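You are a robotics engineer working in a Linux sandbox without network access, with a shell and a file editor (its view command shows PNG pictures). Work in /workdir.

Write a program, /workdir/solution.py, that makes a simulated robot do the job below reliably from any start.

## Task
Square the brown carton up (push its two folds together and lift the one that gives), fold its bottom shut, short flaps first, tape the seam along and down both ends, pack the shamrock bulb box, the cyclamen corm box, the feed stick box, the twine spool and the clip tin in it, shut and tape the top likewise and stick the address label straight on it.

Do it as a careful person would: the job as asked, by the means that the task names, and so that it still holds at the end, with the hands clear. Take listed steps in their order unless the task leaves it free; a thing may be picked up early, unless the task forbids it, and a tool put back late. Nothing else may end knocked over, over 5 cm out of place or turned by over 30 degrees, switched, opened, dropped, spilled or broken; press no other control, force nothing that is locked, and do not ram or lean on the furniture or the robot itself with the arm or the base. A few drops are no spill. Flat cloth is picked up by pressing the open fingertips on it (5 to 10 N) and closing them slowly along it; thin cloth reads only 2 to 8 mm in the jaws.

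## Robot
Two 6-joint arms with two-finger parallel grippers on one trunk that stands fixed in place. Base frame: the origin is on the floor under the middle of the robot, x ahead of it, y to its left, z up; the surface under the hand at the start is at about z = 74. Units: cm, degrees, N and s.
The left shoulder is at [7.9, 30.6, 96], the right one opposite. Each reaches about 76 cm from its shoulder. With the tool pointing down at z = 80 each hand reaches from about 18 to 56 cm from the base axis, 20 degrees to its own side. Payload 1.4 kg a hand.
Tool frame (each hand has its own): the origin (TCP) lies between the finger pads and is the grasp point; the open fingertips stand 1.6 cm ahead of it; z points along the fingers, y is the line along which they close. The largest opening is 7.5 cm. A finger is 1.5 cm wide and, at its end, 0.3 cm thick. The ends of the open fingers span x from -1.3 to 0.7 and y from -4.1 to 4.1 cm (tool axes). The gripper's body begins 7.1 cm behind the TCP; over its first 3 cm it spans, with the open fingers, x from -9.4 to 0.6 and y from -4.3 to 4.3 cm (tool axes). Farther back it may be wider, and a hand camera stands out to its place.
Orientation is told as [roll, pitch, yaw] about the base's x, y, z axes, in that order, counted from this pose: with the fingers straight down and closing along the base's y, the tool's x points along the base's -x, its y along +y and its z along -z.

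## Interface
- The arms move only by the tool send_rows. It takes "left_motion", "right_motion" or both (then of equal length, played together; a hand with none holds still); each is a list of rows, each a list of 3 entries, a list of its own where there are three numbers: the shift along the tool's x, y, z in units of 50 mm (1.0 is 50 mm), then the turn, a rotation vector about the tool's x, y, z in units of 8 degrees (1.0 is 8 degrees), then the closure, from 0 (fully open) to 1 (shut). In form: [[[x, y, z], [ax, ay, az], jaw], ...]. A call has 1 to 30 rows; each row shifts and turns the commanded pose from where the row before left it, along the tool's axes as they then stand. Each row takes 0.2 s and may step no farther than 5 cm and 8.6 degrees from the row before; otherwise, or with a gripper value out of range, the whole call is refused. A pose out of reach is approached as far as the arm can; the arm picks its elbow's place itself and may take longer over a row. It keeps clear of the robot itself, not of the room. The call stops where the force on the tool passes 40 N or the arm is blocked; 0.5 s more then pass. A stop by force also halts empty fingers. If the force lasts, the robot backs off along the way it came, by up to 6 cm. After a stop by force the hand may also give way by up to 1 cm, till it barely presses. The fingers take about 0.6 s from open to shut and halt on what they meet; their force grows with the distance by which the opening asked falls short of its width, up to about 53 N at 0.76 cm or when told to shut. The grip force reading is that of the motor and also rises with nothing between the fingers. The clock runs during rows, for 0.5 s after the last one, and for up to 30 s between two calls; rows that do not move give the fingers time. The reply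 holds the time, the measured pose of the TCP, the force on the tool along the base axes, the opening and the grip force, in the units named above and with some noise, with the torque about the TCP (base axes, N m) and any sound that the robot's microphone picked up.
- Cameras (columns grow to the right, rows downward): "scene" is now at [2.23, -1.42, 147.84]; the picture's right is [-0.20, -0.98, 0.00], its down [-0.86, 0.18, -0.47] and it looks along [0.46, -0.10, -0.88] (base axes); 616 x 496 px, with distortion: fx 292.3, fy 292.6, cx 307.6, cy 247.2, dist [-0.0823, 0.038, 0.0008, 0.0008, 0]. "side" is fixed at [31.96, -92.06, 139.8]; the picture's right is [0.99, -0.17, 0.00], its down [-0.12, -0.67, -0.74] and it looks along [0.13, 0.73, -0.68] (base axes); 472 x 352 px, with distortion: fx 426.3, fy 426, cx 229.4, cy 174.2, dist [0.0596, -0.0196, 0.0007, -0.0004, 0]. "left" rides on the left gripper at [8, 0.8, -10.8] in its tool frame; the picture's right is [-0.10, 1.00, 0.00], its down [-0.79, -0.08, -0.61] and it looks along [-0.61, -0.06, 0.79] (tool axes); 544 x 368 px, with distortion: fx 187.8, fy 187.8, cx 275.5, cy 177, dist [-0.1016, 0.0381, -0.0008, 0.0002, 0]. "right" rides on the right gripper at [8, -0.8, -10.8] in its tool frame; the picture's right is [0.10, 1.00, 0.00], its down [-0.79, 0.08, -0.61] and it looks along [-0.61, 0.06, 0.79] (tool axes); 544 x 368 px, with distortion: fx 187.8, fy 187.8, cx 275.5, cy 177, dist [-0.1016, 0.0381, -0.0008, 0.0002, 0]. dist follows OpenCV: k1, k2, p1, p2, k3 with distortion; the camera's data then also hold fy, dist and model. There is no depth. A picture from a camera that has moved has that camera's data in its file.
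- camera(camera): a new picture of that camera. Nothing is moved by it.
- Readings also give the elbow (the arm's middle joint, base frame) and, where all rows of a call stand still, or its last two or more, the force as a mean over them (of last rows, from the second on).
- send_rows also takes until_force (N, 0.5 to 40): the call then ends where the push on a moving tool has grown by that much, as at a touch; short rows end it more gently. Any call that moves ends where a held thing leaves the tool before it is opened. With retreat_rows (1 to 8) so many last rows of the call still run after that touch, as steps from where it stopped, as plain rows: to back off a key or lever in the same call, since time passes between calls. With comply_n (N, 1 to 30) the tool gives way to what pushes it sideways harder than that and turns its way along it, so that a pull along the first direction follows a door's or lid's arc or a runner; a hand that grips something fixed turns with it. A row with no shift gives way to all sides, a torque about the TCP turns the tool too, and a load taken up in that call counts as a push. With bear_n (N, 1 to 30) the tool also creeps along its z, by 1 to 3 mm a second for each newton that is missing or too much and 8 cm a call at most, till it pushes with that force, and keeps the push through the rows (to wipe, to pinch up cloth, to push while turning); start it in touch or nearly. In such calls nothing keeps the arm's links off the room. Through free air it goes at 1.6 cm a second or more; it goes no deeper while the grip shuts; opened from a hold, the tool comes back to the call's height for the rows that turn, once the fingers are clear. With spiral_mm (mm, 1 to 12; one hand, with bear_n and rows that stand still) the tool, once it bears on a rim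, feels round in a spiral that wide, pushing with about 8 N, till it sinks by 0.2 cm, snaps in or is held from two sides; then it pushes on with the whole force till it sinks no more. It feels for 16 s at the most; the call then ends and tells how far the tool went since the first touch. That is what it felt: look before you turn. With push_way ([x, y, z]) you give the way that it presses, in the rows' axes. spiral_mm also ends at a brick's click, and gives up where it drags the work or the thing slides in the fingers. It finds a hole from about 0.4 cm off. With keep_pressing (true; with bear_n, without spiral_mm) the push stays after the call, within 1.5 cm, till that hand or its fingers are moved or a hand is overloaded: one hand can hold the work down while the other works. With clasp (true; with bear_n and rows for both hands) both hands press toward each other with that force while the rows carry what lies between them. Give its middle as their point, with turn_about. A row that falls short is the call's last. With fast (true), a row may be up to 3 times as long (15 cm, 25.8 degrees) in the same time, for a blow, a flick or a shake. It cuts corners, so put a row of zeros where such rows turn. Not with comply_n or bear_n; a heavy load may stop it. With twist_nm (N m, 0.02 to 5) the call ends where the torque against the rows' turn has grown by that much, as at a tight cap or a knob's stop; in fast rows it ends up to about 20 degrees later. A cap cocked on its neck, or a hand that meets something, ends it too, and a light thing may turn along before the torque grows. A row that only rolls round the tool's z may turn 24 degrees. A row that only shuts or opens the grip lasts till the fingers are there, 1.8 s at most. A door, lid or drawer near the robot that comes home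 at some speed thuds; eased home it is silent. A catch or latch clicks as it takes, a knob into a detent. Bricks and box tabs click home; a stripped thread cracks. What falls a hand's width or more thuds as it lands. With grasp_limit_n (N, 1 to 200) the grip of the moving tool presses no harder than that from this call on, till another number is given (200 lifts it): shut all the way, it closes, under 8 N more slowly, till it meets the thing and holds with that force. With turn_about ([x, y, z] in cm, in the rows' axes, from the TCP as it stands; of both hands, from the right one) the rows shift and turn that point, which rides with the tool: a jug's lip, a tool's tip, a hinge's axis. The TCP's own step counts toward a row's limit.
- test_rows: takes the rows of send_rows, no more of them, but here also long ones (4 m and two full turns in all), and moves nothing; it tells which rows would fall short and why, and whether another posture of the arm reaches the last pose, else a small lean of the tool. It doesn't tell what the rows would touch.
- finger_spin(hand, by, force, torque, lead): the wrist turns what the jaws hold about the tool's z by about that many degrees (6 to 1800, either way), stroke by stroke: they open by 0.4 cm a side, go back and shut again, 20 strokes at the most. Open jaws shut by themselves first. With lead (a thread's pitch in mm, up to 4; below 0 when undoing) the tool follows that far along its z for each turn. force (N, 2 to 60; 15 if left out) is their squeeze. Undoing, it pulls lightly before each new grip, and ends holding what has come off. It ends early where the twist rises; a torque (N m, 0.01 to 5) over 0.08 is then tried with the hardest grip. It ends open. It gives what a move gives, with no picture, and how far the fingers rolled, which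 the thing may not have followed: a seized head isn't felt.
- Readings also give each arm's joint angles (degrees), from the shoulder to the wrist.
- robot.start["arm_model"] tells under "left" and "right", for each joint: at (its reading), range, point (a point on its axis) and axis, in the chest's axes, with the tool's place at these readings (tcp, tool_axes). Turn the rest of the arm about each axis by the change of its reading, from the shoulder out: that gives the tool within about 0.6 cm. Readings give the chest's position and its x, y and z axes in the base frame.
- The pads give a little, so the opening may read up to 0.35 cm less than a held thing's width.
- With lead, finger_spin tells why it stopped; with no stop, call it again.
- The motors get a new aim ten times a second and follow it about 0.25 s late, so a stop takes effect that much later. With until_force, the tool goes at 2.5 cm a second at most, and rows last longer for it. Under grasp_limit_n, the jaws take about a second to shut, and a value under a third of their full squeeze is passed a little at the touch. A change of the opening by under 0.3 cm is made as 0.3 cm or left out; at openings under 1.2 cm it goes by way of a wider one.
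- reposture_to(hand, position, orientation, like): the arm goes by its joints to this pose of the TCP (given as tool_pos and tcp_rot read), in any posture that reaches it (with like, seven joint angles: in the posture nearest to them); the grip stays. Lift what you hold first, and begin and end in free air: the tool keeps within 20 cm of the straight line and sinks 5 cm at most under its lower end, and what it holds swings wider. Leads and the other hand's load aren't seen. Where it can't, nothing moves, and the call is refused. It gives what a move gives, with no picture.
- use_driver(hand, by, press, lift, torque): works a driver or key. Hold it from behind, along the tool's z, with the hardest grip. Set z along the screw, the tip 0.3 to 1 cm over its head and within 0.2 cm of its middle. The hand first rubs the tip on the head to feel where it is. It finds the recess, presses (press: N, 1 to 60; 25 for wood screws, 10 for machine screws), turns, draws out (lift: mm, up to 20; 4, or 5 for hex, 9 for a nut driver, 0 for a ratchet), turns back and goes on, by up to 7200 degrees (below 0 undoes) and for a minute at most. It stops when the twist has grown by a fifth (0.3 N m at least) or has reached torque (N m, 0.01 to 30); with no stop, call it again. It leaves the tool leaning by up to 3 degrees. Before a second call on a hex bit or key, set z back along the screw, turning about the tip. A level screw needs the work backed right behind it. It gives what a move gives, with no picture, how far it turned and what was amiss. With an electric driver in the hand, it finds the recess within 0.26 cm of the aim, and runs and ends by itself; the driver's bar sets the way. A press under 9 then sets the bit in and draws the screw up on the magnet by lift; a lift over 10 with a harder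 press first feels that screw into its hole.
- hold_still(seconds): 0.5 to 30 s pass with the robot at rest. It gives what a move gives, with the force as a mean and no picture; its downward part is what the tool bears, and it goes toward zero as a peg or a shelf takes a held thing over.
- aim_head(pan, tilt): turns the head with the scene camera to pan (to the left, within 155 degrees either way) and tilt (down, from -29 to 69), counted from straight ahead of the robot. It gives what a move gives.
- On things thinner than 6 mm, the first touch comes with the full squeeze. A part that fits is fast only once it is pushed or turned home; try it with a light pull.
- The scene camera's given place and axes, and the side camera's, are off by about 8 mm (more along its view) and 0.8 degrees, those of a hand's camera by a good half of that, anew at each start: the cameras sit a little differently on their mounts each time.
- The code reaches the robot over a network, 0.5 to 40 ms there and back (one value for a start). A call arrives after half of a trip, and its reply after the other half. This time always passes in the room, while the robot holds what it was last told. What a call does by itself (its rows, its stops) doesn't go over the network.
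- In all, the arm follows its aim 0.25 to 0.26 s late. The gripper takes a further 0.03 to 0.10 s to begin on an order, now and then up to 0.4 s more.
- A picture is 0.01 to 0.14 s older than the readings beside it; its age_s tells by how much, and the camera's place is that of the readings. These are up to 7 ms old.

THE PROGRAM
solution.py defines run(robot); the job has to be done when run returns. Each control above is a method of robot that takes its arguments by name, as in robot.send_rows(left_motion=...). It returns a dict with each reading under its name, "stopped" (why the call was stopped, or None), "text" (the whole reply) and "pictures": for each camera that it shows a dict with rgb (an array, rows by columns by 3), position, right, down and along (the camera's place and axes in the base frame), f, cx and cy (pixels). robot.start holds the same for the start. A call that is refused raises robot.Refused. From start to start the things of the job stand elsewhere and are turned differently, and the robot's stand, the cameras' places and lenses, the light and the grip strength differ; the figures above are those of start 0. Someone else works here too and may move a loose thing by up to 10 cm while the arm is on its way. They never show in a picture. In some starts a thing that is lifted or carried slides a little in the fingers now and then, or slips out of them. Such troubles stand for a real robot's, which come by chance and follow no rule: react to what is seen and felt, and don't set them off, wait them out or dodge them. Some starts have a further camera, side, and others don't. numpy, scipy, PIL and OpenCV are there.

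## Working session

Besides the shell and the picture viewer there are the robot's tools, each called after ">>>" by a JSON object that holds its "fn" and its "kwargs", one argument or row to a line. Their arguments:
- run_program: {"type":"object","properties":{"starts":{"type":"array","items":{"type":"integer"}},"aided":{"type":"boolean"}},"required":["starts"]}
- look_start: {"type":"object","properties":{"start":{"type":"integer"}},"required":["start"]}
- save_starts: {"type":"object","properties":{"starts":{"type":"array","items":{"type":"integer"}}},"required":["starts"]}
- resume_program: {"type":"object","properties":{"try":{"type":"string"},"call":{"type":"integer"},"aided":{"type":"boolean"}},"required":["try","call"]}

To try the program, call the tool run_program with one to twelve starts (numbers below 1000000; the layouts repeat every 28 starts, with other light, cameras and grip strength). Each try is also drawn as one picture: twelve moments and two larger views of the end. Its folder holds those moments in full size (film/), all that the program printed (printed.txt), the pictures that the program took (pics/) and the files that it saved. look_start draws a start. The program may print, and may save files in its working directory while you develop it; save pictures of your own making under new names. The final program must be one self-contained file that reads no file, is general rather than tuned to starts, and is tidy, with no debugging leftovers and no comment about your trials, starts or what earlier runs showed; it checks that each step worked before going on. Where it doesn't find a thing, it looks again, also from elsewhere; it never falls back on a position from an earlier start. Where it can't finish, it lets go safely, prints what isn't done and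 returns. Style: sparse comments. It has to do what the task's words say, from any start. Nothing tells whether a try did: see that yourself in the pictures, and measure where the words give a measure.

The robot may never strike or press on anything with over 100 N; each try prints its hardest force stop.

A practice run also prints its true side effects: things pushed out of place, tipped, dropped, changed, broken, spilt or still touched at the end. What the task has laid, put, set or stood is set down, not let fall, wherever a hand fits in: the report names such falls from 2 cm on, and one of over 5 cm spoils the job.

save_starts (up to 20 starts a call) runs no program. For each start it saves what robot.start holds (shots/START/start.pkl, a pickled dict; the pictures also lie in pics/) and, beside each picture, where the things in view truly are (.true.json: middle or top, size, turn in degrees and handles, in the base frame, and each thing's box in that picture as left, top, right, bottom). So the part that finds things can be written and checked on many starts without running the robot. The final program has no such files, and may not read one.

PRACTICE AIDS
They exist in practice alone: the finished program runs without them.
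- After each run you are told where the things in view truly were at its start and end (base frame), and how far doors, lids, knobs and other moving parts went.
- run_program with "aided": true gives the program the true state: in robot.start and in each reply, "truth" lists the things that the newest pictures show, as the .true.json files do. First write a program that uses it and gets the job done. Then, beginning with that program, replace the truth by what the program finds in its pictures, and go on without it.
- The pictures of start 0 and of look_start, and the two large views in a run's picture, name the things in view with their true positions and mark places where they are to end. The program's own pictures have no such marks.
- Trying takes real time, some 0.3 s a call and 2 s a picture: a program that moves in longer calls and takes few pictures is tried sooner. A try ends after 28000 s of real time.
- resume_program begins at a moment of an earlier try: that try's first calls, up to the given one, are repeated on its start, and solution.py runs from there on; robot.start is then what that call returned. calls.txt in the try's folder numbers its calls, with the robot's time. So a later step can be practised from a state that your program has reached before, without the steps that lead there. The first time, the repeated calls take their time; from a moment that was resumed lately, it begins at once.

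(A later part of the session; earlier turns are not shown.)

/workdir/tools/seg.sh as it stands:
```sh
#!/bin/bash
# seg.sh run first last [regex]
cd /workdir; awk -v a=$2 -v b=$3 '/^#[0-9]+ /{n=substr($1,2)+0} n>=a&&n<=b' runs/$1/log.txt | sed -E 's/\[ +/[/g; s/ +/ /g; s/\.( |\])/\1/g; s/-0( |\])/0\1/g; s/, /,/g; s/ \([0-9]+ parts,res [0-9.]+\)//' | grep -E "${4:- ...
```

```bash
cd /workdir && grep -n "SEE feeder" runs/118_start36/log.txt; for r in runs/116_* runs/118_*; do echo -n "$(basename $r) "; grep "SEE feeder" $r/log.txt | sed 's/.*by //' | tr '\n' '|' ; echo; done | cut -c1-200; cat src/f_see.py
```

```text
18:#48 SEE feeder by scene: [59.9  8.9 -7.4] TRUE [60.2, 8.6, 81.5] y-95.0 t0
505:#497 SEE feeder by scene: [61.4  8.8 -6. ] TRUE [60.2, 8.6, 81.5] y-95.0 t0
116_start28 scene: [ 63.2  -4.5 -12.2] TRUE [63.3, -5.1, 81.5] y-101.0 t0|scene: [ 63.2  -4.5 -12.1] TRUE [63.3, -5.1, 81.5] y-101.0 t0|
116_start30 scene: [ 67.9  -2.4 -23.3] TRUE [67.8, -2.4, 81.5] y-113.0 t0|scene: [ 67.9  -2.3 -23.5] TRUE [67.8, -2.4, 81.5] y-113.0 t0|
116_start33 scene: [58.3 14.2 -1.1] TRUE [59.0, 14.0, 81.5] y-90.0 t0|scene: [58.3 14.2 -1.4] TRUE [59.0, 14.0, 81.5] y-90.0 t0|
116_start35 scene: [63.5  4.6 -1. ] TRUE [64.0, 4.0, 81.5] y-90.0 t0|scene: [63.5  4.6 -0.8] TRUE [64.0, 4.0, 81.5] y-90.0 t0|
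116_start38 scene: [54.5 -0.8  5.9] TRUE [54.1, -1.2, 81.5] y-84.0 t0|scene: [54.5 -0.8  6. ] TRUE [54.1, -1.2, 81.5] y-84.0 t0|
116_start40 scene: [62.   4.9  3.2] TRUE [62.0, 4.5, 81.5] y-87.0 t0|scene: [62.   4.9  3. ] TRUE [62.0, 4.5, 81.5] y-87.0 t0|
116_start41 scene: [58.2 -6.  -0.1] TRUE [59.0, -6.0, 81.5] y-90.0 t0|scene: [58.2 -6.  -0.2] TRUE [59.0, -6.0, 81.5] y-90.0 t0|
116_start45 scene: [55.1  0.1 -1.4] TRUE [55.5, -0.6, 81.5] y-92.0 t0|scene: [55.1  0.1 -1.4] TRUE [55.5, -0.6, 81.5] y-92.0 t0|
116_start48 scene: [54.3 -6.6 -4.8] TRUE [54.7, -6.9, 81.5] y-94.0 t0|
116_start49 scene: [61.2  6.  -8.1] TRUE [61.2, 5.9, 81.5] y-97.0 t0|scene: [61.2  6.  -8.3] TRUE [61.2, 5.9, 81.5] y-97.0 t0|
116_start50 scene: [54.  -0.9  0.1] TRUE [54.0, -1.0, 81.5] y-90.0 t0|scene: [54.  -0.9 -0.1] TRUE [54.0, -1.0, 81.5] y-90.0 t0|
116_start55 scene: [60.5  4.9 -2.9] TRUE [59.9, 4.5, 81.5] y-92.0 t0|scene: [60.5  4.9 -3.3] TRUE [59.9, 4.5, 81.5] y-92.0 t0|
118_start29 scene: [55.3 17.8 23. ] TRUE [54.6, 17.4, 81.5] y-67.0 t0|scene: [55.3 17.8 23.1] TRUE [54.6, 17.4, 81.5] y-67.0 t0|
118_start31 scene: [64.   3.4  4.2] TRUE [64.7, 3.5, 81.5] y-85.0 t0|scene: [64.   3.4  4.5] TRUE [64.7, 3.5, 81.5] y-85.0 t0|
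118_start34 scene: [57.3 -3.   6. ] TRUE [57.8, -2.8, 81.5] y-85.0 t0|scene: [57.3 -3.   6. ] TRUE [57.8, -2.8, 81.5] y-85.0 t0|
118_start36 scene: [59.9  8.9 -7.4] TRUE [60.2, 8.6, 81.5] y-95.0 t0|scene: [61.4  8.8 -6. ] TRUE [60.2, 8.6, 81.5] y-95.0 t0|
118_start37 scene: [53.4  9.7 -8.5] TRUE [53.4, 9.4, 81.5] y-98.0 t0|scene: [ 54.9  12.5 -17.6] TRUE [54.9, 12.3, 81.5] y-107.0 t0|
118_start39 scene: [53.8  8.2  6.3] TRUE [53.1, 8.0, 81.5] y-84.0 t0|scene: [53.8  8.3  6.1] TRUE [53.1, 8.0, 81.5] y-84.0 t0|
118_start44 scene: [53.6  3.9 -1.1] TRUE [54.0, 4.0, 81.5] y-90.0 t0|scene: [53.6  3.9 -1.5] TRUE [54.0, 4.0, 81.5] y-90.0 t0|
118_start52 scene: [ 53.4   3.2 -22.1] TRUE [52.7, 3.1, 81.5] y-112.0 t0|scene: [ 53.3   3.3 -22.2] TRUE [52.7, 3.1, 81.5] y-112.0 t0|
118_start53 scene: [ 55.3   5.  -12.5] TRUE [55.4, 5.4, 81.5] y-101.0 t0|scene: [ 55.3   5.1 -12.4] TRUE [55.4, 5.4, 81.5] y-101.0 t0|
118_start54 scene: [53.6  9.1 -1.3] TRUE [54.0, 9.0, 81.5] y-90.0 t0|scene: [53.7  9.1 -1.3] TRUE [54.0, 9.0, 81.5] y-90.0 t0|
118_start56 scene: [ 63.1  -4.7 -11.8] TRUE [63.3, -5.1, 81.5] y-101.0 t0|scene: [ 63.1  -4.7 -11.9] TRUE [63.3, -5.1, 81.5] y-101.0 t0|
118_start69 scene: [58.2 -5.9 -0. ] TRUE [59.0, -6.0, 81.5] y-90.0 t0|scene: [58.2 -5.9  0. ] TRUE [59.0, -6.0, 81.5] y-90.0 t0|


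def sample(image, pixels):
    pixels = np.asarray(pixels, np.float32)
    return cv2.remap(np.asarray(image, np.float32), pixels[..., 0], pixels[..., 1], cv2.INTER_LINEAR)


def prism(middle, radius, height, sides=16):
    ring = np.array([heading(a) for a in np.arange(sides) * 360 / sides]) * radius
    return np.vstack([middle + ring + Z * height / 2, middle + ring - Z * height / 2])


def hulls(cam, solids, z):
    """For each convex solid, its outline on the plane and the numbers of the corners that make it."""
    first = 0
    for solid in solids:
        flat = cam.cast(solid, z)[:, :2]
        order = cv2.convexHull(flat.astype(np.float32), returnPoints=False).ravel()
        yield flat[order], order + first
        first += len(solid)


def outline(cam, solids, step):
    """Points on the solids' common outline, as weights of their corners, with their pixels and outward normals."""
    corners = np.vstack(solids)
    shapes = list(hulls(cam, solids, TABLE))
    weights, outs = [], []
    for flat, order in shapes:
        for a, b, edge in zip(order, np.roll(order, -1), np.roll(flat, -1, 0) - flat):
            shares = np.arange(0.5, np.linalg.norm(corners[a] - corners[b]) / step + 0.2)
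            part = np.zeros((len(shares), len(corners)))
            part[:, b] = shares / max(len(shares), 1)
            part[:, a] = 1 - part[:, b]
            weights.append(part)
            outs.append(np.tile(unit([edge[1], -edge[0], 1e-9]), (len(shares), 1)))
    weights, outs = np.vstack(weights), np.vstack(outs)
    points = cam.cast(weights @ corners, TABLE)
    free = (points - cam.pos) @ cam.R[:, 2] > 3
    for flat, _ in shapes:
        edges, to = np.roll(flat, -1, 0) - flat, (points + outs * 0.3)[:, None, :2] - flat
        free &= (edges[:, 0] * to[..., 1] - edges[:, 1] * to[..., 0]).min(1) < 0
    pixels = cam.project(points)
    along = cam.project(points + np.cross(Z, outs) * 0.1) - pixels
    normals = along[:, ::-1] * (-1, 1) / (np.linalg.norm(along, axis=1, keepdims=True) + 1e-9)
    free &= ((pixels > 5) & (pixels < np.array(cam.rgb.shape[1::-1]) - 6)).all(1)
    return weights[free], pixels[free], normals[free]


def borders(cam, solids, inside, outside, reach, step):
    """Finds the step from one colour to the other within some pixels of the outline."""
    weights, pixels, normals = outline(cam, solids, step)
    if not len(pixels):
        return weights, pixels, normals, 0
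    span = np.arange(-reach - 5, reach + 5.1, 0.5)
    lines = pixels[:, None] + normals[:, None] * span[:, None]
    kernel = np.r_[np.ones(6), np.zeros(9)][None] / 6
    match = np.minimum(cv2.filter2D(sample(inside, lines), -1, kernel), cv2.filter2D(sample(outside, lines), -1, kernel[:, ::-1]))
    match *= np.abs(span) <= reach
    blend = cv2.filter2D(sample(outside, lines) - sample(inside, lines), -1, np.sign(np.arange(-4.0, 5))[None]) / 8
    rows, at = np.arange(len(pixels)), np.argmax((match > 0.7) * (2 + blend - 0.4 * np.abs(span) / reach), 1)
    found = match[rows, at] > 0.7
    colours = sample(cam.smooth, lines)[rows[:, None], np.clip(at[:, None] + np.arange(-6, 7), 0, len(span) - 1)]
    before, after = colours[:, :2].mean(1, keepdims=True), colours[:, -2:].mean(1, keepdims=True)
    shares = ((colours - after) * (before - after)).sum(2) / (((before - after) ** 2).sum(2) + 1e-6)
    offsets = span[at] + 0.5 * (np.clip(shares[:, 2:-2], 0, 1).sum(1) - 4.5)
    return weights[found], (pixels + normals * offsets[:, None])[found], normals[found], len(pixels)


def misses(cam, solids, border):
    weights, pixels, normals, _ = border
    return ((cam.project(weights @ np.vstack(solids)) - pixels) * normals).sum(1)


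def refine(cams, shape, guess, inside, spread, reaches=(5, 3, 2), step=0.5, outside=("table",)):
    """Fits the shape's values to its borders with the ground. Gives them, their deviations and the share of the outline seen."""
    values, spread = np.array(guess, float), np.array(spread, float)
    masks = [(cam.mask(*inside) & ~own_hand(cam), cam.mask(*outside) & ~cam.mask(*inside)) for cam in cams]
    for reach in reaches:
        found = [borders(cam, shape(values), *pair, reach, step) for cam, pair in zip(cams, masks)]
        for scale in (0.5 * reach, 0.25 * reach):
            trials = [shape(values + change) for change in np.vstack([0 * spread, np.diag(spread) * 0.002])]
            r, *moved = (np.concatenate([misses(cam, solids, border) for cam, border in zip(cams, found)]) for solids in trials)
            J = (np.array(moved) - r).T / 0.002
            weights = 0.5 / (1 + (r / scale) ** 2) ** 2
            cover = np.linalg.inv((J.T * weights) @ J + np.eye(len(values)))
            values = values - spread * (cover @ ((J.T * weights) @ r + (values - guess) / spread))
    return values, spread * np.sqrt(np.diag(cover)), (np.abs(r) < 1.2).sum() / max(1, sum(border[3] for border in found))


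def plan_view(cam, image, middle, half, z, cell):
    """The image as a map of the level plane: rows along x, columns along y."""
    steps = np.arange(-round(half / cell), round(half / cell) + 1) * cell
    points = np.stack(np.broadcast_arrays(middle[0] + steps[:, None], middle[1] + steps, z), -1)
    return sample(image, cam.project(points)) * ((points - cam.pos) @ cam.R[:, 2] > 3)


def search(cam, shape, guess, score, reach, turns, cell=0.4, rim=1.6):
    """The place (x, y, yaw) near the guess where the shape best covers what scores high and is rimmed by what scores low."""
    best = (-np.inf,)
    z = np.vstack(shape(guess))[:, 2].mean()
    size = np.linalg.norm(cam.cast(np.vstack(shape(guess)), z)[:, :2] - guess[:2], axis=1).max() + rim + 1
    seen, count = plan_view(cam, score, guess, size + reach, z, cell), round(size / cell)
    for yaw in guess[2] + np.asarray(turns):
        body = np.zeros((2 * count + 1,) * 2, np.uint8)
        for flat, _ in hulls(cam, shape(vec(*guess[:2], yaw)), z):
            cv2.fillConvexPoly(body, np.int32(((flat - guess[:2]) / cell + count)[:, ::-1] * 16), 1, shift=4)
        around = cv2.dilate(body, cv2.getStructuringElement(cv2.MORPH_ELLIPSE, (2 * round(rim / cell) + 1,) * 2)) - body
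        fits = cv2.matchTemplate(seen, np.float32(body / body.sum() - around / around.sum()), cv2.TM_CCORR)
        at = np.unravel_index(fits.argmax(), fits.shape)
        best = max(best, (fits.max(), *(guess[:2] + (np.array(at) - len(fits) // 2) * cell), yaw))
    return np.array(best[1:]), best[0]


def flat_carton(place):
    """The four panels of the folded tube, flaps and all; the place is that of the wall on the table."""
    ex, ey = heading(place[2]), heading(place[2] + 90)
    panels = ((-11.7, 0, 12.3, 0, 13.7), (12.3, 0, 29.2, 0.6, 13.3), (-11.7, 0.35, 5.3, 0.95, 13.3), (5.3, 0.95, 29.2, 0.95, 13.7))
    return [np.array([vec(*place[:2], TABLE + z + up) + ex * s + ey * w for s, z in (p[:2], p[2:4]) for w in (-p[4], p[4]) for up in (0, CARD)])
            for p in panels]


def table_box(front, left, thick=2.35):
    return Box((front + 35, left - 60, TABLE - thick / 2), np.eye(3), (70, 120, thick))


def own_hand(cam):
    """The part of a hand camera's picture that the hand may fill."""
    mask = np.zeros(cam.rgb.shape[:2], np.uint8)
    if cam.name in HANDS:
        p, R = cam.reading
        fingers, body = hand_points(round(cam.opening, 1))
        seen = (cam.pos, cam.R)
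        cam.pos, cam.R = cam.given
        for part in (*np.split(fingers, 2), body[body[:, 0] < 1]):
            cv2.fillConvexPoly(mask, cv2.convexHull(np.int32(cam.project(part @ R.T + p))), 1)
        cam.pos, cam.R = seen
    return cv2.dilate(mask, np.ones((21, 21))) > 0


ARM_SPREAD = vec(0.8, 0.25, 0.25, 2.5, 2.5, 2.5, 1.0, 1.0, 0.5, 0.4, 0.4, 0.4, 0.4, 0.4, 0.4)
HEAD_SPREAD = vec(0.7, 0.7, 0.7, 0.8, 0.8, 1.2)


def calibrate(rig, cams, table, flat, reaches):
    """Fits the errors of the head and the arms to the outlines of the table and the flat carton in all pictures."""
    parts = {"scene": slice(5, 11), "left": slice(11, 26), "right": slice(26, 41)}
    spread = np.r_[np.full(5, 20.0), HEAD_SPREAD, ARM_SPREAD, ARM_SPREAD]
    mean = np.r_[table, flat, np.zeros(36)]
    values = np.r_[table, flat, rig.head_error, rig.arms["left"].errors, rig.arms["right"].errors]
    masks = []
    for cam in cams:
        green, card, free = cam.mask("table"), cam.mask("card"), ~own_hand(cam)
        masks.append([(green, ~green & ~card & free), (card, green)])

    def shapes(v):
        return [table_box(*v[:2]).corners()], flat_carton(v[2:5])

    def residuals(cam, found, v):
        rig.place(cam, v[parts[cam.name]])
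        return np.concatenate([misses(cam, solids, border) for solids, border in zip(shapes(v), found)])

    for reach in reaches:
        found = [[borders(rig.place(cam, values[parts[cam.name]]), solids, *pair, reach, step)
                  for solids, pair, step in zip(shapes(values), pairs, (2, 1))] for cam, pairs in zip(cams, masks)]
        for scale in reach * vec(0.8, 0.4, 0.2):
            normal, slope = np.diag(spread ** -2.0), (values - mean) / spread ** 2
            for cam, border in zip(cams, found):
                used = np.r_[0:5, parts[cam.name]]
                r = residuals(cam, border, values)
                J = np.column_stack([residuals(cam, border, values + step) - r for step in np.eye(41)[used] * 0.01]) / 0.01
                weights = 1 / (1 + (r / scale) ** 2) ** 2 / (1 + scale ** 2)
                # No picture counts for more than the arm's play allows.
                play = J[:, -6:] * 0.1
                W = np.diag(weights) - (play.T * weights).T @ np.linalg.solve(np.eye(6) + (play.T * weights) @ play, play.T * weights)
                normal[np.ix_(used, used)] += J.T @ W @ J
                slope[used] += J.T @ W @ r
            values = values - np.linalg.solve(normal, slope)
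    rig.head_error = values[parts["scene"]]
    for h in HANDS:
        rig.arms[h].errors = values[parts[h]]
        rig.sync(h)
    for cam in cams:
        rig.place(cam)
    return values[:2], values[2:5]


def find_table(cam):
    """The x of the table's front edge and the y of its left one."""
    score = np.float32(cam.mask("table"))
    return search(cam, lambda place: [table_box(*(place[:2] + (-35, 60))).corners()], vec(62, -22, 0), score, 25, [0], 0.5, 4)[0][:2] + (-35, 60)


def find_flat(cam):
    score = np.float32(cam.mask("card")) - cam.mask("table")
    place, fit = search(cam, flat_carton, vec(45, -20, -90), score, 24, np.arange(-45, 46, 3), 0.6, 2.4)
    return place if fit > 1.1 else None


ITEMS = {"shamrock bulb box": ("green", (7.5, 4.8, 4.0)), "cyclamen corm box": ("pink", (7.5, 4.8, 4.0)),
         "feed stick box": ("blue", (9.0, 4.2, 2.4)), "twine spool": ("tan", (4.8, 4.8, 3.8)), "clip tin": ("yellow", (5.4, 5.4, 3.0))}
LABEL = vec(11.4, 7.6, 0.02)
ROLLER = vec(14.15, -5.05, 0)


def covered(cam, solids, grow=0):
    """The pixels that the solids fill."""
    mask = np.zeros(cam.rgb.shape[:2], np.uint8)
    for flat, _ in hulls(cam, solids, TABLE):
        rim = edge_points(np.c_[flat, np.full(len(flat), TABLE)], True, 2)
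        cv2.fillPoly(mask, [np.int32(np.clip(cam.project(rim), -2000, 2000) * 16)], 1, shift=4)
    return cv2.dilate(mask, np.ones((2 * grow + 1,) * 2)) > 0


def arms_in_view(rig, cam):
    solids = []
    for hand in set(HANDS) - {cam.name}:
        p, R = rig.pose(hand)
        fingers, body = hand_points(round(rig.opening(hand), 1))
        solids += [part @ R.T + p for part in (*np.split(fingers, 2), body)]
        balls = [prism(middle, radius, 1.5 * radius, 8) for middle, radius in zip(*arm_balls(hand, rig.arms[hand].joints(p, R)))]
        solids += [np.vstack(pair) for pair in zip(balls, balls[1:])]
    return covered(cam, [solid for solid in solids if solid[:, 2].max() < cam.pos[2] - 3], 1)


def locate(cam, shapes, guess, reach, turns, colours, others=(), ignore=None, least=0.6, cell=0.4):
    """Looks for a thing of these colours on the table. Gives its place and the number of the shape that fits best, or None twice."""
    free = ~own_hand(cam) if ignore is None else ~own_hand(cam) & ~ignore
    rough = np.float32((cam.mask(*colours) - 0.3 * cam.mask("table")) * free)
    score = rough + np.float32(0.7 * cam.mask(*others, *colours) * free)
    best = (0, None, None)
    for number, shape in enumerate(shapes):
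        place, _ = search(cam, shape, np.array(guess, float), rough, reach, turns, cell * 1.5)
        place, fit = search(cam, shape, vec(*place[:2], guess[2]), score, 3.5, turns, cell)
        scale = cam.K[0, 0] / np.linalg.norm(cam.pos - vec(*place[:2], TABLE))
        place, _, seen = refine([cam], shape, place, colours + others, (1.5, 1.5, 10), [reach for reach in (15, 8, 4) if reach < 2.2 * scale] + [3, 2])
        body = covered(cam, shape(place))
        filled = (cam.mask(*colours) & body & free).sum() / max(1, (body & free).sum())
        if seen > 0.2 and filled > least and seen + fit - 0.05 * number > best[0]:
            best = (seen + fit - 0.05 * number, place, number)
    return best[1:]


def item_shape(size):
    length, width, height = size
    if length == width:
        solid = prism(0 * Z, length / 2, height)
    elif length == height:
        solid = prism(0 * Z, length / 2, width) @ turn(X, 90)
    else:
        solid = Box(0 * Z, np.eye(3), size).corners()
    return lambda place: [solid @ turn(Z, place[2]).T + vec(*place[:2], TABLE + height / 2)]


def find_item(cam, name, near, reach, ignore=None, tumbled=False):
    """One that has tumbled may lie on its side."""
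    colour, (a, b, c) = ITEMS[name]
    sizes = [(a, b, c), (a, c, b)][:1 + tumbled]
    turns = [0] if a == b and not tumbled else np.arange(-90, 90, 7.5)
    colours = ("green", "sheen") if colour == "green" and cam.name in HANDS else (colour,)
    others, least = (("white", "printed"), 0.12) if colour == "green" else (("white",), 0.3)
    place, face = locate(cam, map(item_shape, sizes), vec(*near[:2], 0), reach, turns, colours, others, ignore, least)
    return None if place is None else Item(name, vec(*place[:2], TABLE + sizes[face][2] / 2), place[2], sizes[face])


def gun_solids(middle, axes):
    """The handle, the roll, the tape from there to the roller, and the side plate."""
    handle = Box((-8.8, -1.65, 0), np.eye(3), (13.1, 2.3, 3.3)).corners()
    nose = np.vstack([prism(ROLLER, 1.25, 4.8, 12), prism(vec(7, 4.8, 0), 0.1, 4.8, 3)])
    plate = np.vstack([prism(ROLLER - Z * 2.7, 1.25, 0.4, 12), prism(vec(-1.5, -1.65, -2.7), 2.2, 0.4, 8)])
    return [part @ axes.T + middle for part in (handle, prism(vec(3.9, 1, 0), 5.25, 4.8, 24), nose, plate)]


def lying_gun(place):
    return vec(*place[:2], TABLE + 2.9), turn(Z, place[2])


def find_gun(cam, near, reach, ignore=None):
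    """From close above, only a part of the gun shows, so it has to lie about as expected."""
    most = 30 if cam.name in HANDS and reach < 20 else 180
    return locate(cam, [lambda place: gun_solids(*lying_gun(place))[:2]], near, reach, np.arange(-most, most + 1, 5), ("red", "tape"), ("warm",), ignore, 0.4)[0]


def find_roller(cam, middle, axes):
    """The roller of the gun that is held about so, or None."""
    def gun(v):
        return middle + axes @ v[:3], axes @ from_rotvec(vec(0, *v[3:]))

    colours, ground = ("warm", "card", "tape"), ("table", "white", "grey")
    score = cv2.GaussianBlur(np.float32(cam.mask(*colours)) - cam.mask(*ground), (0, 0), 1)
    points = np.vstack(gun_solids(middle, axes)[1:])
    aside = max(np.arange(-3, 3.1, 0.5), key=lambda t: sample(score, cam.project(points + axes[:, 2] * t)[None]).sum() - abs(t))
    values, _, seen = refine([cam], lambda v: gun_solids(*gun(v))[1:], (1, 0, aside, 0, 0), colours, (0.8, 0.6, 2, 4, 3), (8, 5, 3, 2), 0.3, ground)
    place, turned = gun(values)
    return place + turned @ ROLLER if seen > 0.3 else None


def feeder_boxes(place, under=0.0):
    """The place is that of the label, which points away from the robot."""
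    top, axes = vec(*place[:2], TABLE + 7.5), turn(Z, place[2])
    return {"feeder": Box(top + axes @ vec(2.85, 0, -3.75), axes, (10.7, 11.8, 7.5)), "feeder label": Box(top - Z * under / 2, axes, LABEL + Z * under)}


def feeder_shape(place):
    return [box.corners() for box in feeder_boxes(place).values()]


def find_feeder(cam, near, reach, ignore=None):
    return locate(cam, [feeder_shape], near, reach, np.arange(-45, 46, 5), ("grey", "white"), (), ignore)[0]


def label_strip(pinch, way, dip, droop):
    """The label as it hangs from the fingertips, in four flat pieces."""
    ahead, across = heading(way), heading(way + 90) * LABEL[1] / 2
    dips = dip + droop * vec(0, 0.55, 0.9, 1)
    steps = vec(1.8, 3.2, 3.2, 3.2)[:, None] * (np.outer(cos(dips), ahead) - np.outer(sin(dips), Z))
    joints = pinch - steps[0] + np.cumsum(np.vstack([0 * Z, steps]), 0)
    return [np.array([a + across, a - across, b + across, b - across]) for a, b in zip(joints, joints[1:])]


def find_label(cam, pinch, way, dip=0.0, droop=0.0):
    """The point 1.8 cm from the label's near end, and its direction; None where it is not seen."""
    def shape(v):
        return label_strip(vec(*v[:2], pinch[2]), v[2], dip, v[3])

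    ground = ("table", "card", "tape")
    score = np.float32(cam.mask("white")) - 0.5 * cam.mask(*ground)
    place, fit = search(cam, lambda p: shape(np.r_[p, droop]), vec(*pinch[:2], way), score, 2.5, np.arange(-24, 25, 4), 0.25, 1.0)
    values, _, seen = refine([cam], shape, np.r_[place, droop], ("white",), (1, 1, 8, droop / 4 + 1e-3), (4, 3, 2), 0.3, ground)
    return (vec(*values[:2], pinch[2]), values[2]) if fit > 0.5 and seen > 0.3 else None


def poster_box(place):
    axes = turn(Z, place[2]) @ turn(Y, 27)
    return Box(vec(*place[:2], TABLE) + axes @ vec(0.2, 0, 14.85), axes, (0.4, 42, 29.7))


def find_poster(cam, table):
    def shape(place):
        return [poster_box(place).corners()]

    score = np.float32(cam.mask("white")) - cam.mask("table")
    place, _ = search(cam, shape, vec(table[0] + 45, table[1] - 60, 0), score, 20, np.arange(-24, 25, 3), 0.6)
    return refine([cam], shape, place, ("grey", "white"), (2, 2, 4))[0]


def mislit(cam, carton):
    """The share of the carton that looks wrong: only what faces up is bright, and tape lies along the seam. It tells like outlines apart."""
    panels = carton.panels()
    pixels = 2 * np.argwhere((cam.mask("card", "tape") & covered(cam, [box.corners() for box in panels]))[::2, ::2])
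    if not len(pixels):
        return 1.0
    rays, depths = cam.rays(pixels[:, ::-1]), []
    for box in panels:
        start, ways = (cam.pos - box.middle) @ box.axes, rays @ box.axes
        far = -start[2] / ways[:, 2]
        depths.append(np.where((np.abs(start + ways * far[:, None])[:, :2] < box.half[:2] + 0.3).all(1), far, 1e3))
    ups = np.array([box.axes[2, 2] for box in panels])[np.argmin(depths, 0)]
    aside = np.abs((cam.pos + rays * np.min(depths, 0)[:, None] - carton.middle) @ carton.axes[:, 1])
    light, tape = cam.tone[(*pixels.T, 2)], cam.mask("tape")[tuple(pixels.T)]
    return np.where(tape, 2 * (aside > 4.5), ((ups > 0.7) & (light < -0.1)) | ((ups < 0.3) & (light > 0.05))).mean()


def track(cam, guess, reach, turns, shear):
    """The carton on the table near the guess, the share of its outline that is seen, and the share that the picture denies."""
    def carton(v):
        return guess.but(middle=vec(*v[:2], 0), axes=turn(Z, v[2]) @ guess.axes, shear=max(guess.shear + v[3], 1.0)).on_table()

    def shape(v):
        return [box.corners() for box in carton(v).panels()]

    card, table = cam.mask("card", "tape"), cam.mask("table")
    angles = np.linspace(-turns, turns, 2 * round(turns / 3) + 1)
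    place, _ = search(cam, lambda p: shape(np.r_[p, 0]), vec(*guess.middle[:2], 0), np.float32(card) - table, reach, angles)
    values, _, seen = refine([cam], shape, np.r_[place, 0], ("card", "tape"), (2, 2, 6, shear + 1e-3), (10, 6, 3, 2), 0.7)
    _, pixels, normals = outline(cam, shape(values), 0.7)
    inner, outer = (pixels[:, None] + normals[:, None] * side * np.arange(3, 9)[:, None] for side in (-1, 1))
    body = covered(cam, shape(values))
    wrong = (sample(table & body, inner).min(1) > 0.5) | (sample(card & ~body, outer).min(1) > 0.5)
    return carton(values), seen, wrong.mean()
```

```bash
cd /workdir && cat tools/mkm.sh tools/mk.sh tools/sub.py; cat exp/job.py | head -150; W=200 tools/seg.sh 118_start44 484 503 | head -30
```

```text
#!/bin/bash
# usage: mkm.sh UPTO run:call ...  -> solution.py that resumes whichever of these matches robot.start
cd /workdir
U=$1; shift
cat src/*.py tools/devcal.py tools/dbg.py exp/job.py > solution.py
L=$(for a in "$@"; do echo -n "('/workdir/runs/${a%:*}',${a#*:}),"; done)
cat >> solution.py <<X

UPTO=$U
_run = run
def run(robot):
    def miss(c):
        with open(c[0]+'/rec.pkl','rb') as f:
            for _ in range(c[1]+1):
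                r=_pk.load(f)
        r,s=r[2],robot.start
        if r['pictures']:
            k=list(r['pictures'])[0]
            return np.abs(cv2.imdecode(r['pictures'][k]['rgb'],1)/1.-s['pictures'][k]['rgb']).mean() if k in s.get('pictures',{}) else 1e3
        return sum(np.abs(np.array(r[h+'_tool_pos'])-s.get(h+'_tool_pos',0)).sum() for h in HANDS)*5
    try: _run(Proxy(robot, *min([$L],key=miss)))
    except Exception: print(_tb.format_exc())
X
python3 -m py_compile solution.py
#!/bin/bash
# usage: mk.sh experiment.py [run_dir call]  -> solution.py = src/* + dbg + experiment (+ replay)
cd /workdir
cat src/*.py tools/devcal.py tools/dbg.py $1 > solution.py
SRC=None; N=0
if [ -n "$2" ]; then SRC="'$(ls -d /workdir/runs/$2*)'"; N=$3; fi
cat >> solution.py <<X

_run = run
def run(robot):
    try: _run(Proxy(robot, $SRC, $N))
    except Exception: print(_tb.format_exc())
X
python3 -m py_compile solution.py
def sub(f,a,b):
    f=f if '/' in f else f'/workdir/src/{f}.py'
    s=open(f).read(); assert s.count(a)==1,(f,a,s.count(a)); open(f,'w').write(s.replace(a,b))
def cut(f,a,b,new):
    f=f if '/' in f else f'/workdir/src/{f}.py'
    s=open(f).read(); i=s.index(a); j=s.index(b,i) if b else len(s); open(f,'w').write(s[:i]+new+s[j:])

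import sys as _sys
_KINDS={c.__name__:c for c in (Box,Carton,Item,Arm)}
def _plain(o):
    if type(o).__name__ in _KINDS: return {'__kind':type(o).__name__,**{k:_plain(v) for k,v in vars(o).items()}}
    if isinstance(o,dict): return {k:_plain(v) for k,v in o.items()}
    if type(o) in (list,tuple): return type(o)(_plain(v) for v in o)
    return o
def _live(o):
    if isinstance(o,dict) and '__kind' in o:
        x=object.__new__(_KINDS[o['__kind']]); x.__dict__.update({k:_live(v) for k,v in o.items() if k!='__kind'}); return x
    if isinstance(o,dict): return {k:_live(v) for k,v in o.items()}
    if type(o) in (list,tuple): return type(o)(_live(v) for v in o)
    return o
def save_job(job,step):
    d=dict(v=2,step=step,job={k:v for k,v in vars(job).items() if k not in('rig','room')},rig={k:v for k,v in vars(job.rig).items() if k not in('robot','last')},room={k:v for k,v in vars(job.room).items() if k!='rig'})
    _pk.dump(_plain(d),open(f'state{Proxy.me.n}.pkl','wb'))
def load_job(job):
    import os,shutil,glob
    px=Proxy.me
    have=[int(os.path.basename(f)[5:-4]) for f in glob.glob(px.source+'/state*.pkl')]
    for k in have:
        if k<px.upto: shutil.copy(f'{px.source}/state{k}.pkl','.')
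    have=[k for k in have if k<=px.upto]
    if not have: return 0
    n=max(have); d=_live(_pk.load(open(f'{px.source}/state{n}.pkl','rb')))
    for rec in px.old[1:n+1]:
        _pk.dump(rec,px.out)
        if rec[0]!='camera': job.rig.last=px.unpack(rec[2])
    px.n=n; px.newest=px.unpack(px.old[n][2])
    if n==px.upto: print("======== live from",n)
    vars(job).update({k:v for k,v in d["job"].items() if k!="cam"}); vars(job.rig).update(d['rig']); vars(job.room).update(d['room'])
    return d['step'] if 'v' in d else [0,1,2,3,3,4,5,6,7,7,8,9,10][d['step']]
def _where():
    f=_sys._getframe(2); names=[]
    while f and len(names)<3:
        n=f.f_code.co_name
        if n not in('follow','must','move','travel','<dictcomp>','<listcomp>','<genexpr>','run','roll','_w') and not n.startswith('_'): names.append(n)
        f=f.f_back
    return '<'.join(names[:2])
def _spy(cls,name,after):
    old=getattr(cls,name)
    def _w(self,*a,**k):
        r=old(self,*a,**k); after(self,r,*a,**k); return r
    setattr(cls,name,_w)
def _played(rig,r,tracks,options):
    t=f"#{Proxy.me.n} {rig.last['clock']:.0f}s {_where()}"
    for h in tracks:
        p,R=rig.pose(h)
        t+=f" | {h[0]} p{p.round(1)} e{(p-tracks[h][-1][0]).round(1)} a{np.linalg.norm(rotvec(R@tracks[h][-1][1].T)):.0f} F{rig.force(h).round(0)} o{rig.opening(h)}"
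    print(t)
_spy(Rig,'play',_played)
_track=track; _fits=[]
def track(*a):
    r=_track(*a); _fits.append(f'{r[1]:.2f}/{r[2]:.2f}'); return r
def _carton(job,r,*a,**k):
    print(f"#{Proxy.me.n} SEE {_where()} carton {r.middle.round(1)} way {bearing(r.axes[:,0]):.1f} shear {r.shear:.0f} fits {' '.join(_fits)}"); _fits.clear()
    if any('carton' in t['name'] for t in Proxy.me.newest.get('truth',[])): true_carton(r)
_spy(Eyes,'see_carton',_carton)
def _tt(name):
    t=T(name); return '' if not t else f" TRUE {t.get('centre',t.get('top'))} y{t.get('yaw')} t{t.get('tilt')}"
def _item(job,r,name,cam,*a):
    i=job.items.get(name); print(f"#{Proxy.me.n} SEE {name} by {cam.name}: "+(f"{i.middle.round(1)} y{i.yaw:.0f}" if r else 'NOT FOUND')+_tt(name))
_spy(Eyes,'see_item',_item)
_spy(Eyes,'see_gun',lambda job,r,cam,*a: print(f"#{Proxy.me.n} SEE gun by {cam.name}: {job.gun.round(1) if r else 'NOT FOUND'}"+_tt('red tape gun')))
_spy(Eyes,'see_feeder',lambda job,r,cam,*a: print(f"#{Proxy.me.n} SEE feeder by {cam.name}: {job.feeder.round(1) if r else 'NOT FOUND'}"+_tt('address label')))
_fl=find_label
def find_label(cam,pinch,way,*a):
    r=_fl(cam,pinch,way,*a); print(f"#{Proxy.me.n} SEE label expected {pinch.round(1)} {way:.1f}: "+(f"{r[0].round(1)} {r[1]:.1f}" if r else 'NOT FOUND')+_tt('address label')); return r
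_fr=find_roller
def find_roller(cam,middle,axes):
    r=_fr(cam,middle,axes); j=_JOB[0]; ex,ey,top=j.carton.frame(); F=np.column_stack([ex,ey,Z]); t=T('red tape gun')
    print(f"#{Proxy.me.n} SEE roller model {((middle+axes@ROLLER-top)@F).round(1)} seen {None if r is None else ((r-top)@F).round(1)} middle {((middle-top)@F).round(1)}"+(f" TRUE {((vec(*t['centre'])-top)@F).round(1)}" if t else '')); return r
_JOB=[]
_get=Proxy.__getattr__
def _loud(self,name):
    call=_get(self,name)
    def _c(**k):
        r=call(**k)
        if name!='camera':
            e=extra(r)
            if e or r.get('stopped'): print(f"     >> #{self.n}",r.get('stopped') or '',e[:300])
        return r
    return _c
Proxy.__getattr__=_loud
UPTO=99
def run(robot):
    job=Job(robot); _JOB.append(job); first=load_job(job) if robot.source else 0; job.tacked|=job.taped
    for i,(name,step) in enumerate(job.steps()):
        if i<first: continue
        if not job.loads: save_job(job,i)
        if i>=UPTO: break
        print(f"=== STEP {i} {name} at call {Proxy.me.n} clock {job.rig.last['clock']:.0f} cpu {_time.process_time():.0f}")
        if not job.attempt(name,step): print('=== GAVE UP',name); return
    print(f"=== DONE at call {Proxy.me.n} clock {job.rig.last['clock']:.0f}")
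#484 SEE tape_seam<attempt carton [43.3 -21.3 79.3] way -44.5 shear 90 fits 0.81/0.00
 carton [44 -21.1 79.2] moved[0.7 0.1 -0.1] turned[0 0 -1] shear 90 flaps [[90,90,90,90],[90,90,90,90]]
=== STEP 9 sticking the label on at call 484 clock 1184 cpu 61
#486 1192s go<rest | l p[27 46.4 100.9] e[1 0.4 -1.1] a2 F[1 0 0] o0.0
#487 1197s go<rest | r p[24 -52.1 103.2] e[0 -0.1 0.2] a0 F[1 -1 1] o5.58
#488 SEE label<attempt carton [43.3 -21.3 79.3] way -44.5 shear 90 fits 0.82/0.00
 carton [44 -21.1 79.2] moved[0.7 0.2 -0.1] turned[0 0 -1] shear 90 flaps [[90,90,90,90],[90,90,90,90]]
#489 SEE feeder by scene: [53.6 3.9 -1.5] TRUE [54.0,4.0,81.5] y-90.0 t0
#491 1209s go<take_label | l p[43.8 4.3 81.9] e[-0.3 0.2 0 ] a1 F[0 1 2] o3.4
#492 1211s take_label<label | l p[47.9 4.2 81.9] e[-0.2 0 0.1] a0 F[-1 0 1] o3.4
#493 1212s take_label<label | l p[48.1 4.2 81.9] e[-0.1 -0.1 0.1] a0 F[1 -1 0] o3.4
#494 1213s take_label<label | l p[48.2 4.1 82.2] e[-0.1 -0.1 0.4] a1 F[-1 0 1] o0.02
#495 1217s take_label<label | l p[38.1 4.4 84.7] e[0 0 -0.2] a0 F[2 0 -4] o0.02
#496 1220s take_label<label | l p[38.1 4.4 96.5] e[0 0 -0.3] a1 F[-1 1 -1] o0.02
#497 1224s go<lay_label | l p[38.1 -21.7 95.9] e[0.2 0.1 0.2] a1 F[-2 4 1] o0.02
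#498 SEE label expected [39.1 -22.9 95.3] -43.9: [39.7 -24 95.3] -43.6 TRUE [41.7,-24.6,92.5] y-132.0 t38
#499 1229s lay_label<label | l p[36.1 -19.5 86.2] e[0 -0.1 0.5] a0 F[-1 2 2] o0.02
#500 1235s go<approach | r p[44.5 -28.7 90.3] e[0 -0.2 0.2] a1 F[-2 0 0] o3.48
#501 1237s press_label<label | r p[43.2 -27.4 86.1] e[0.1 -0.4 0 ] a1 F[3 0 7] o3.48
#502 1238s press_label<label | l p[36.1 -19.6 86.2] e[0 -0.2 0.5] a1 F[0 1 1] o0.84
#503 1242s press_label<label | l p[31.1 -14.5 88.6] e[0 -0.1 -0.2] a1 F[0 -3 -1] o0.84
```

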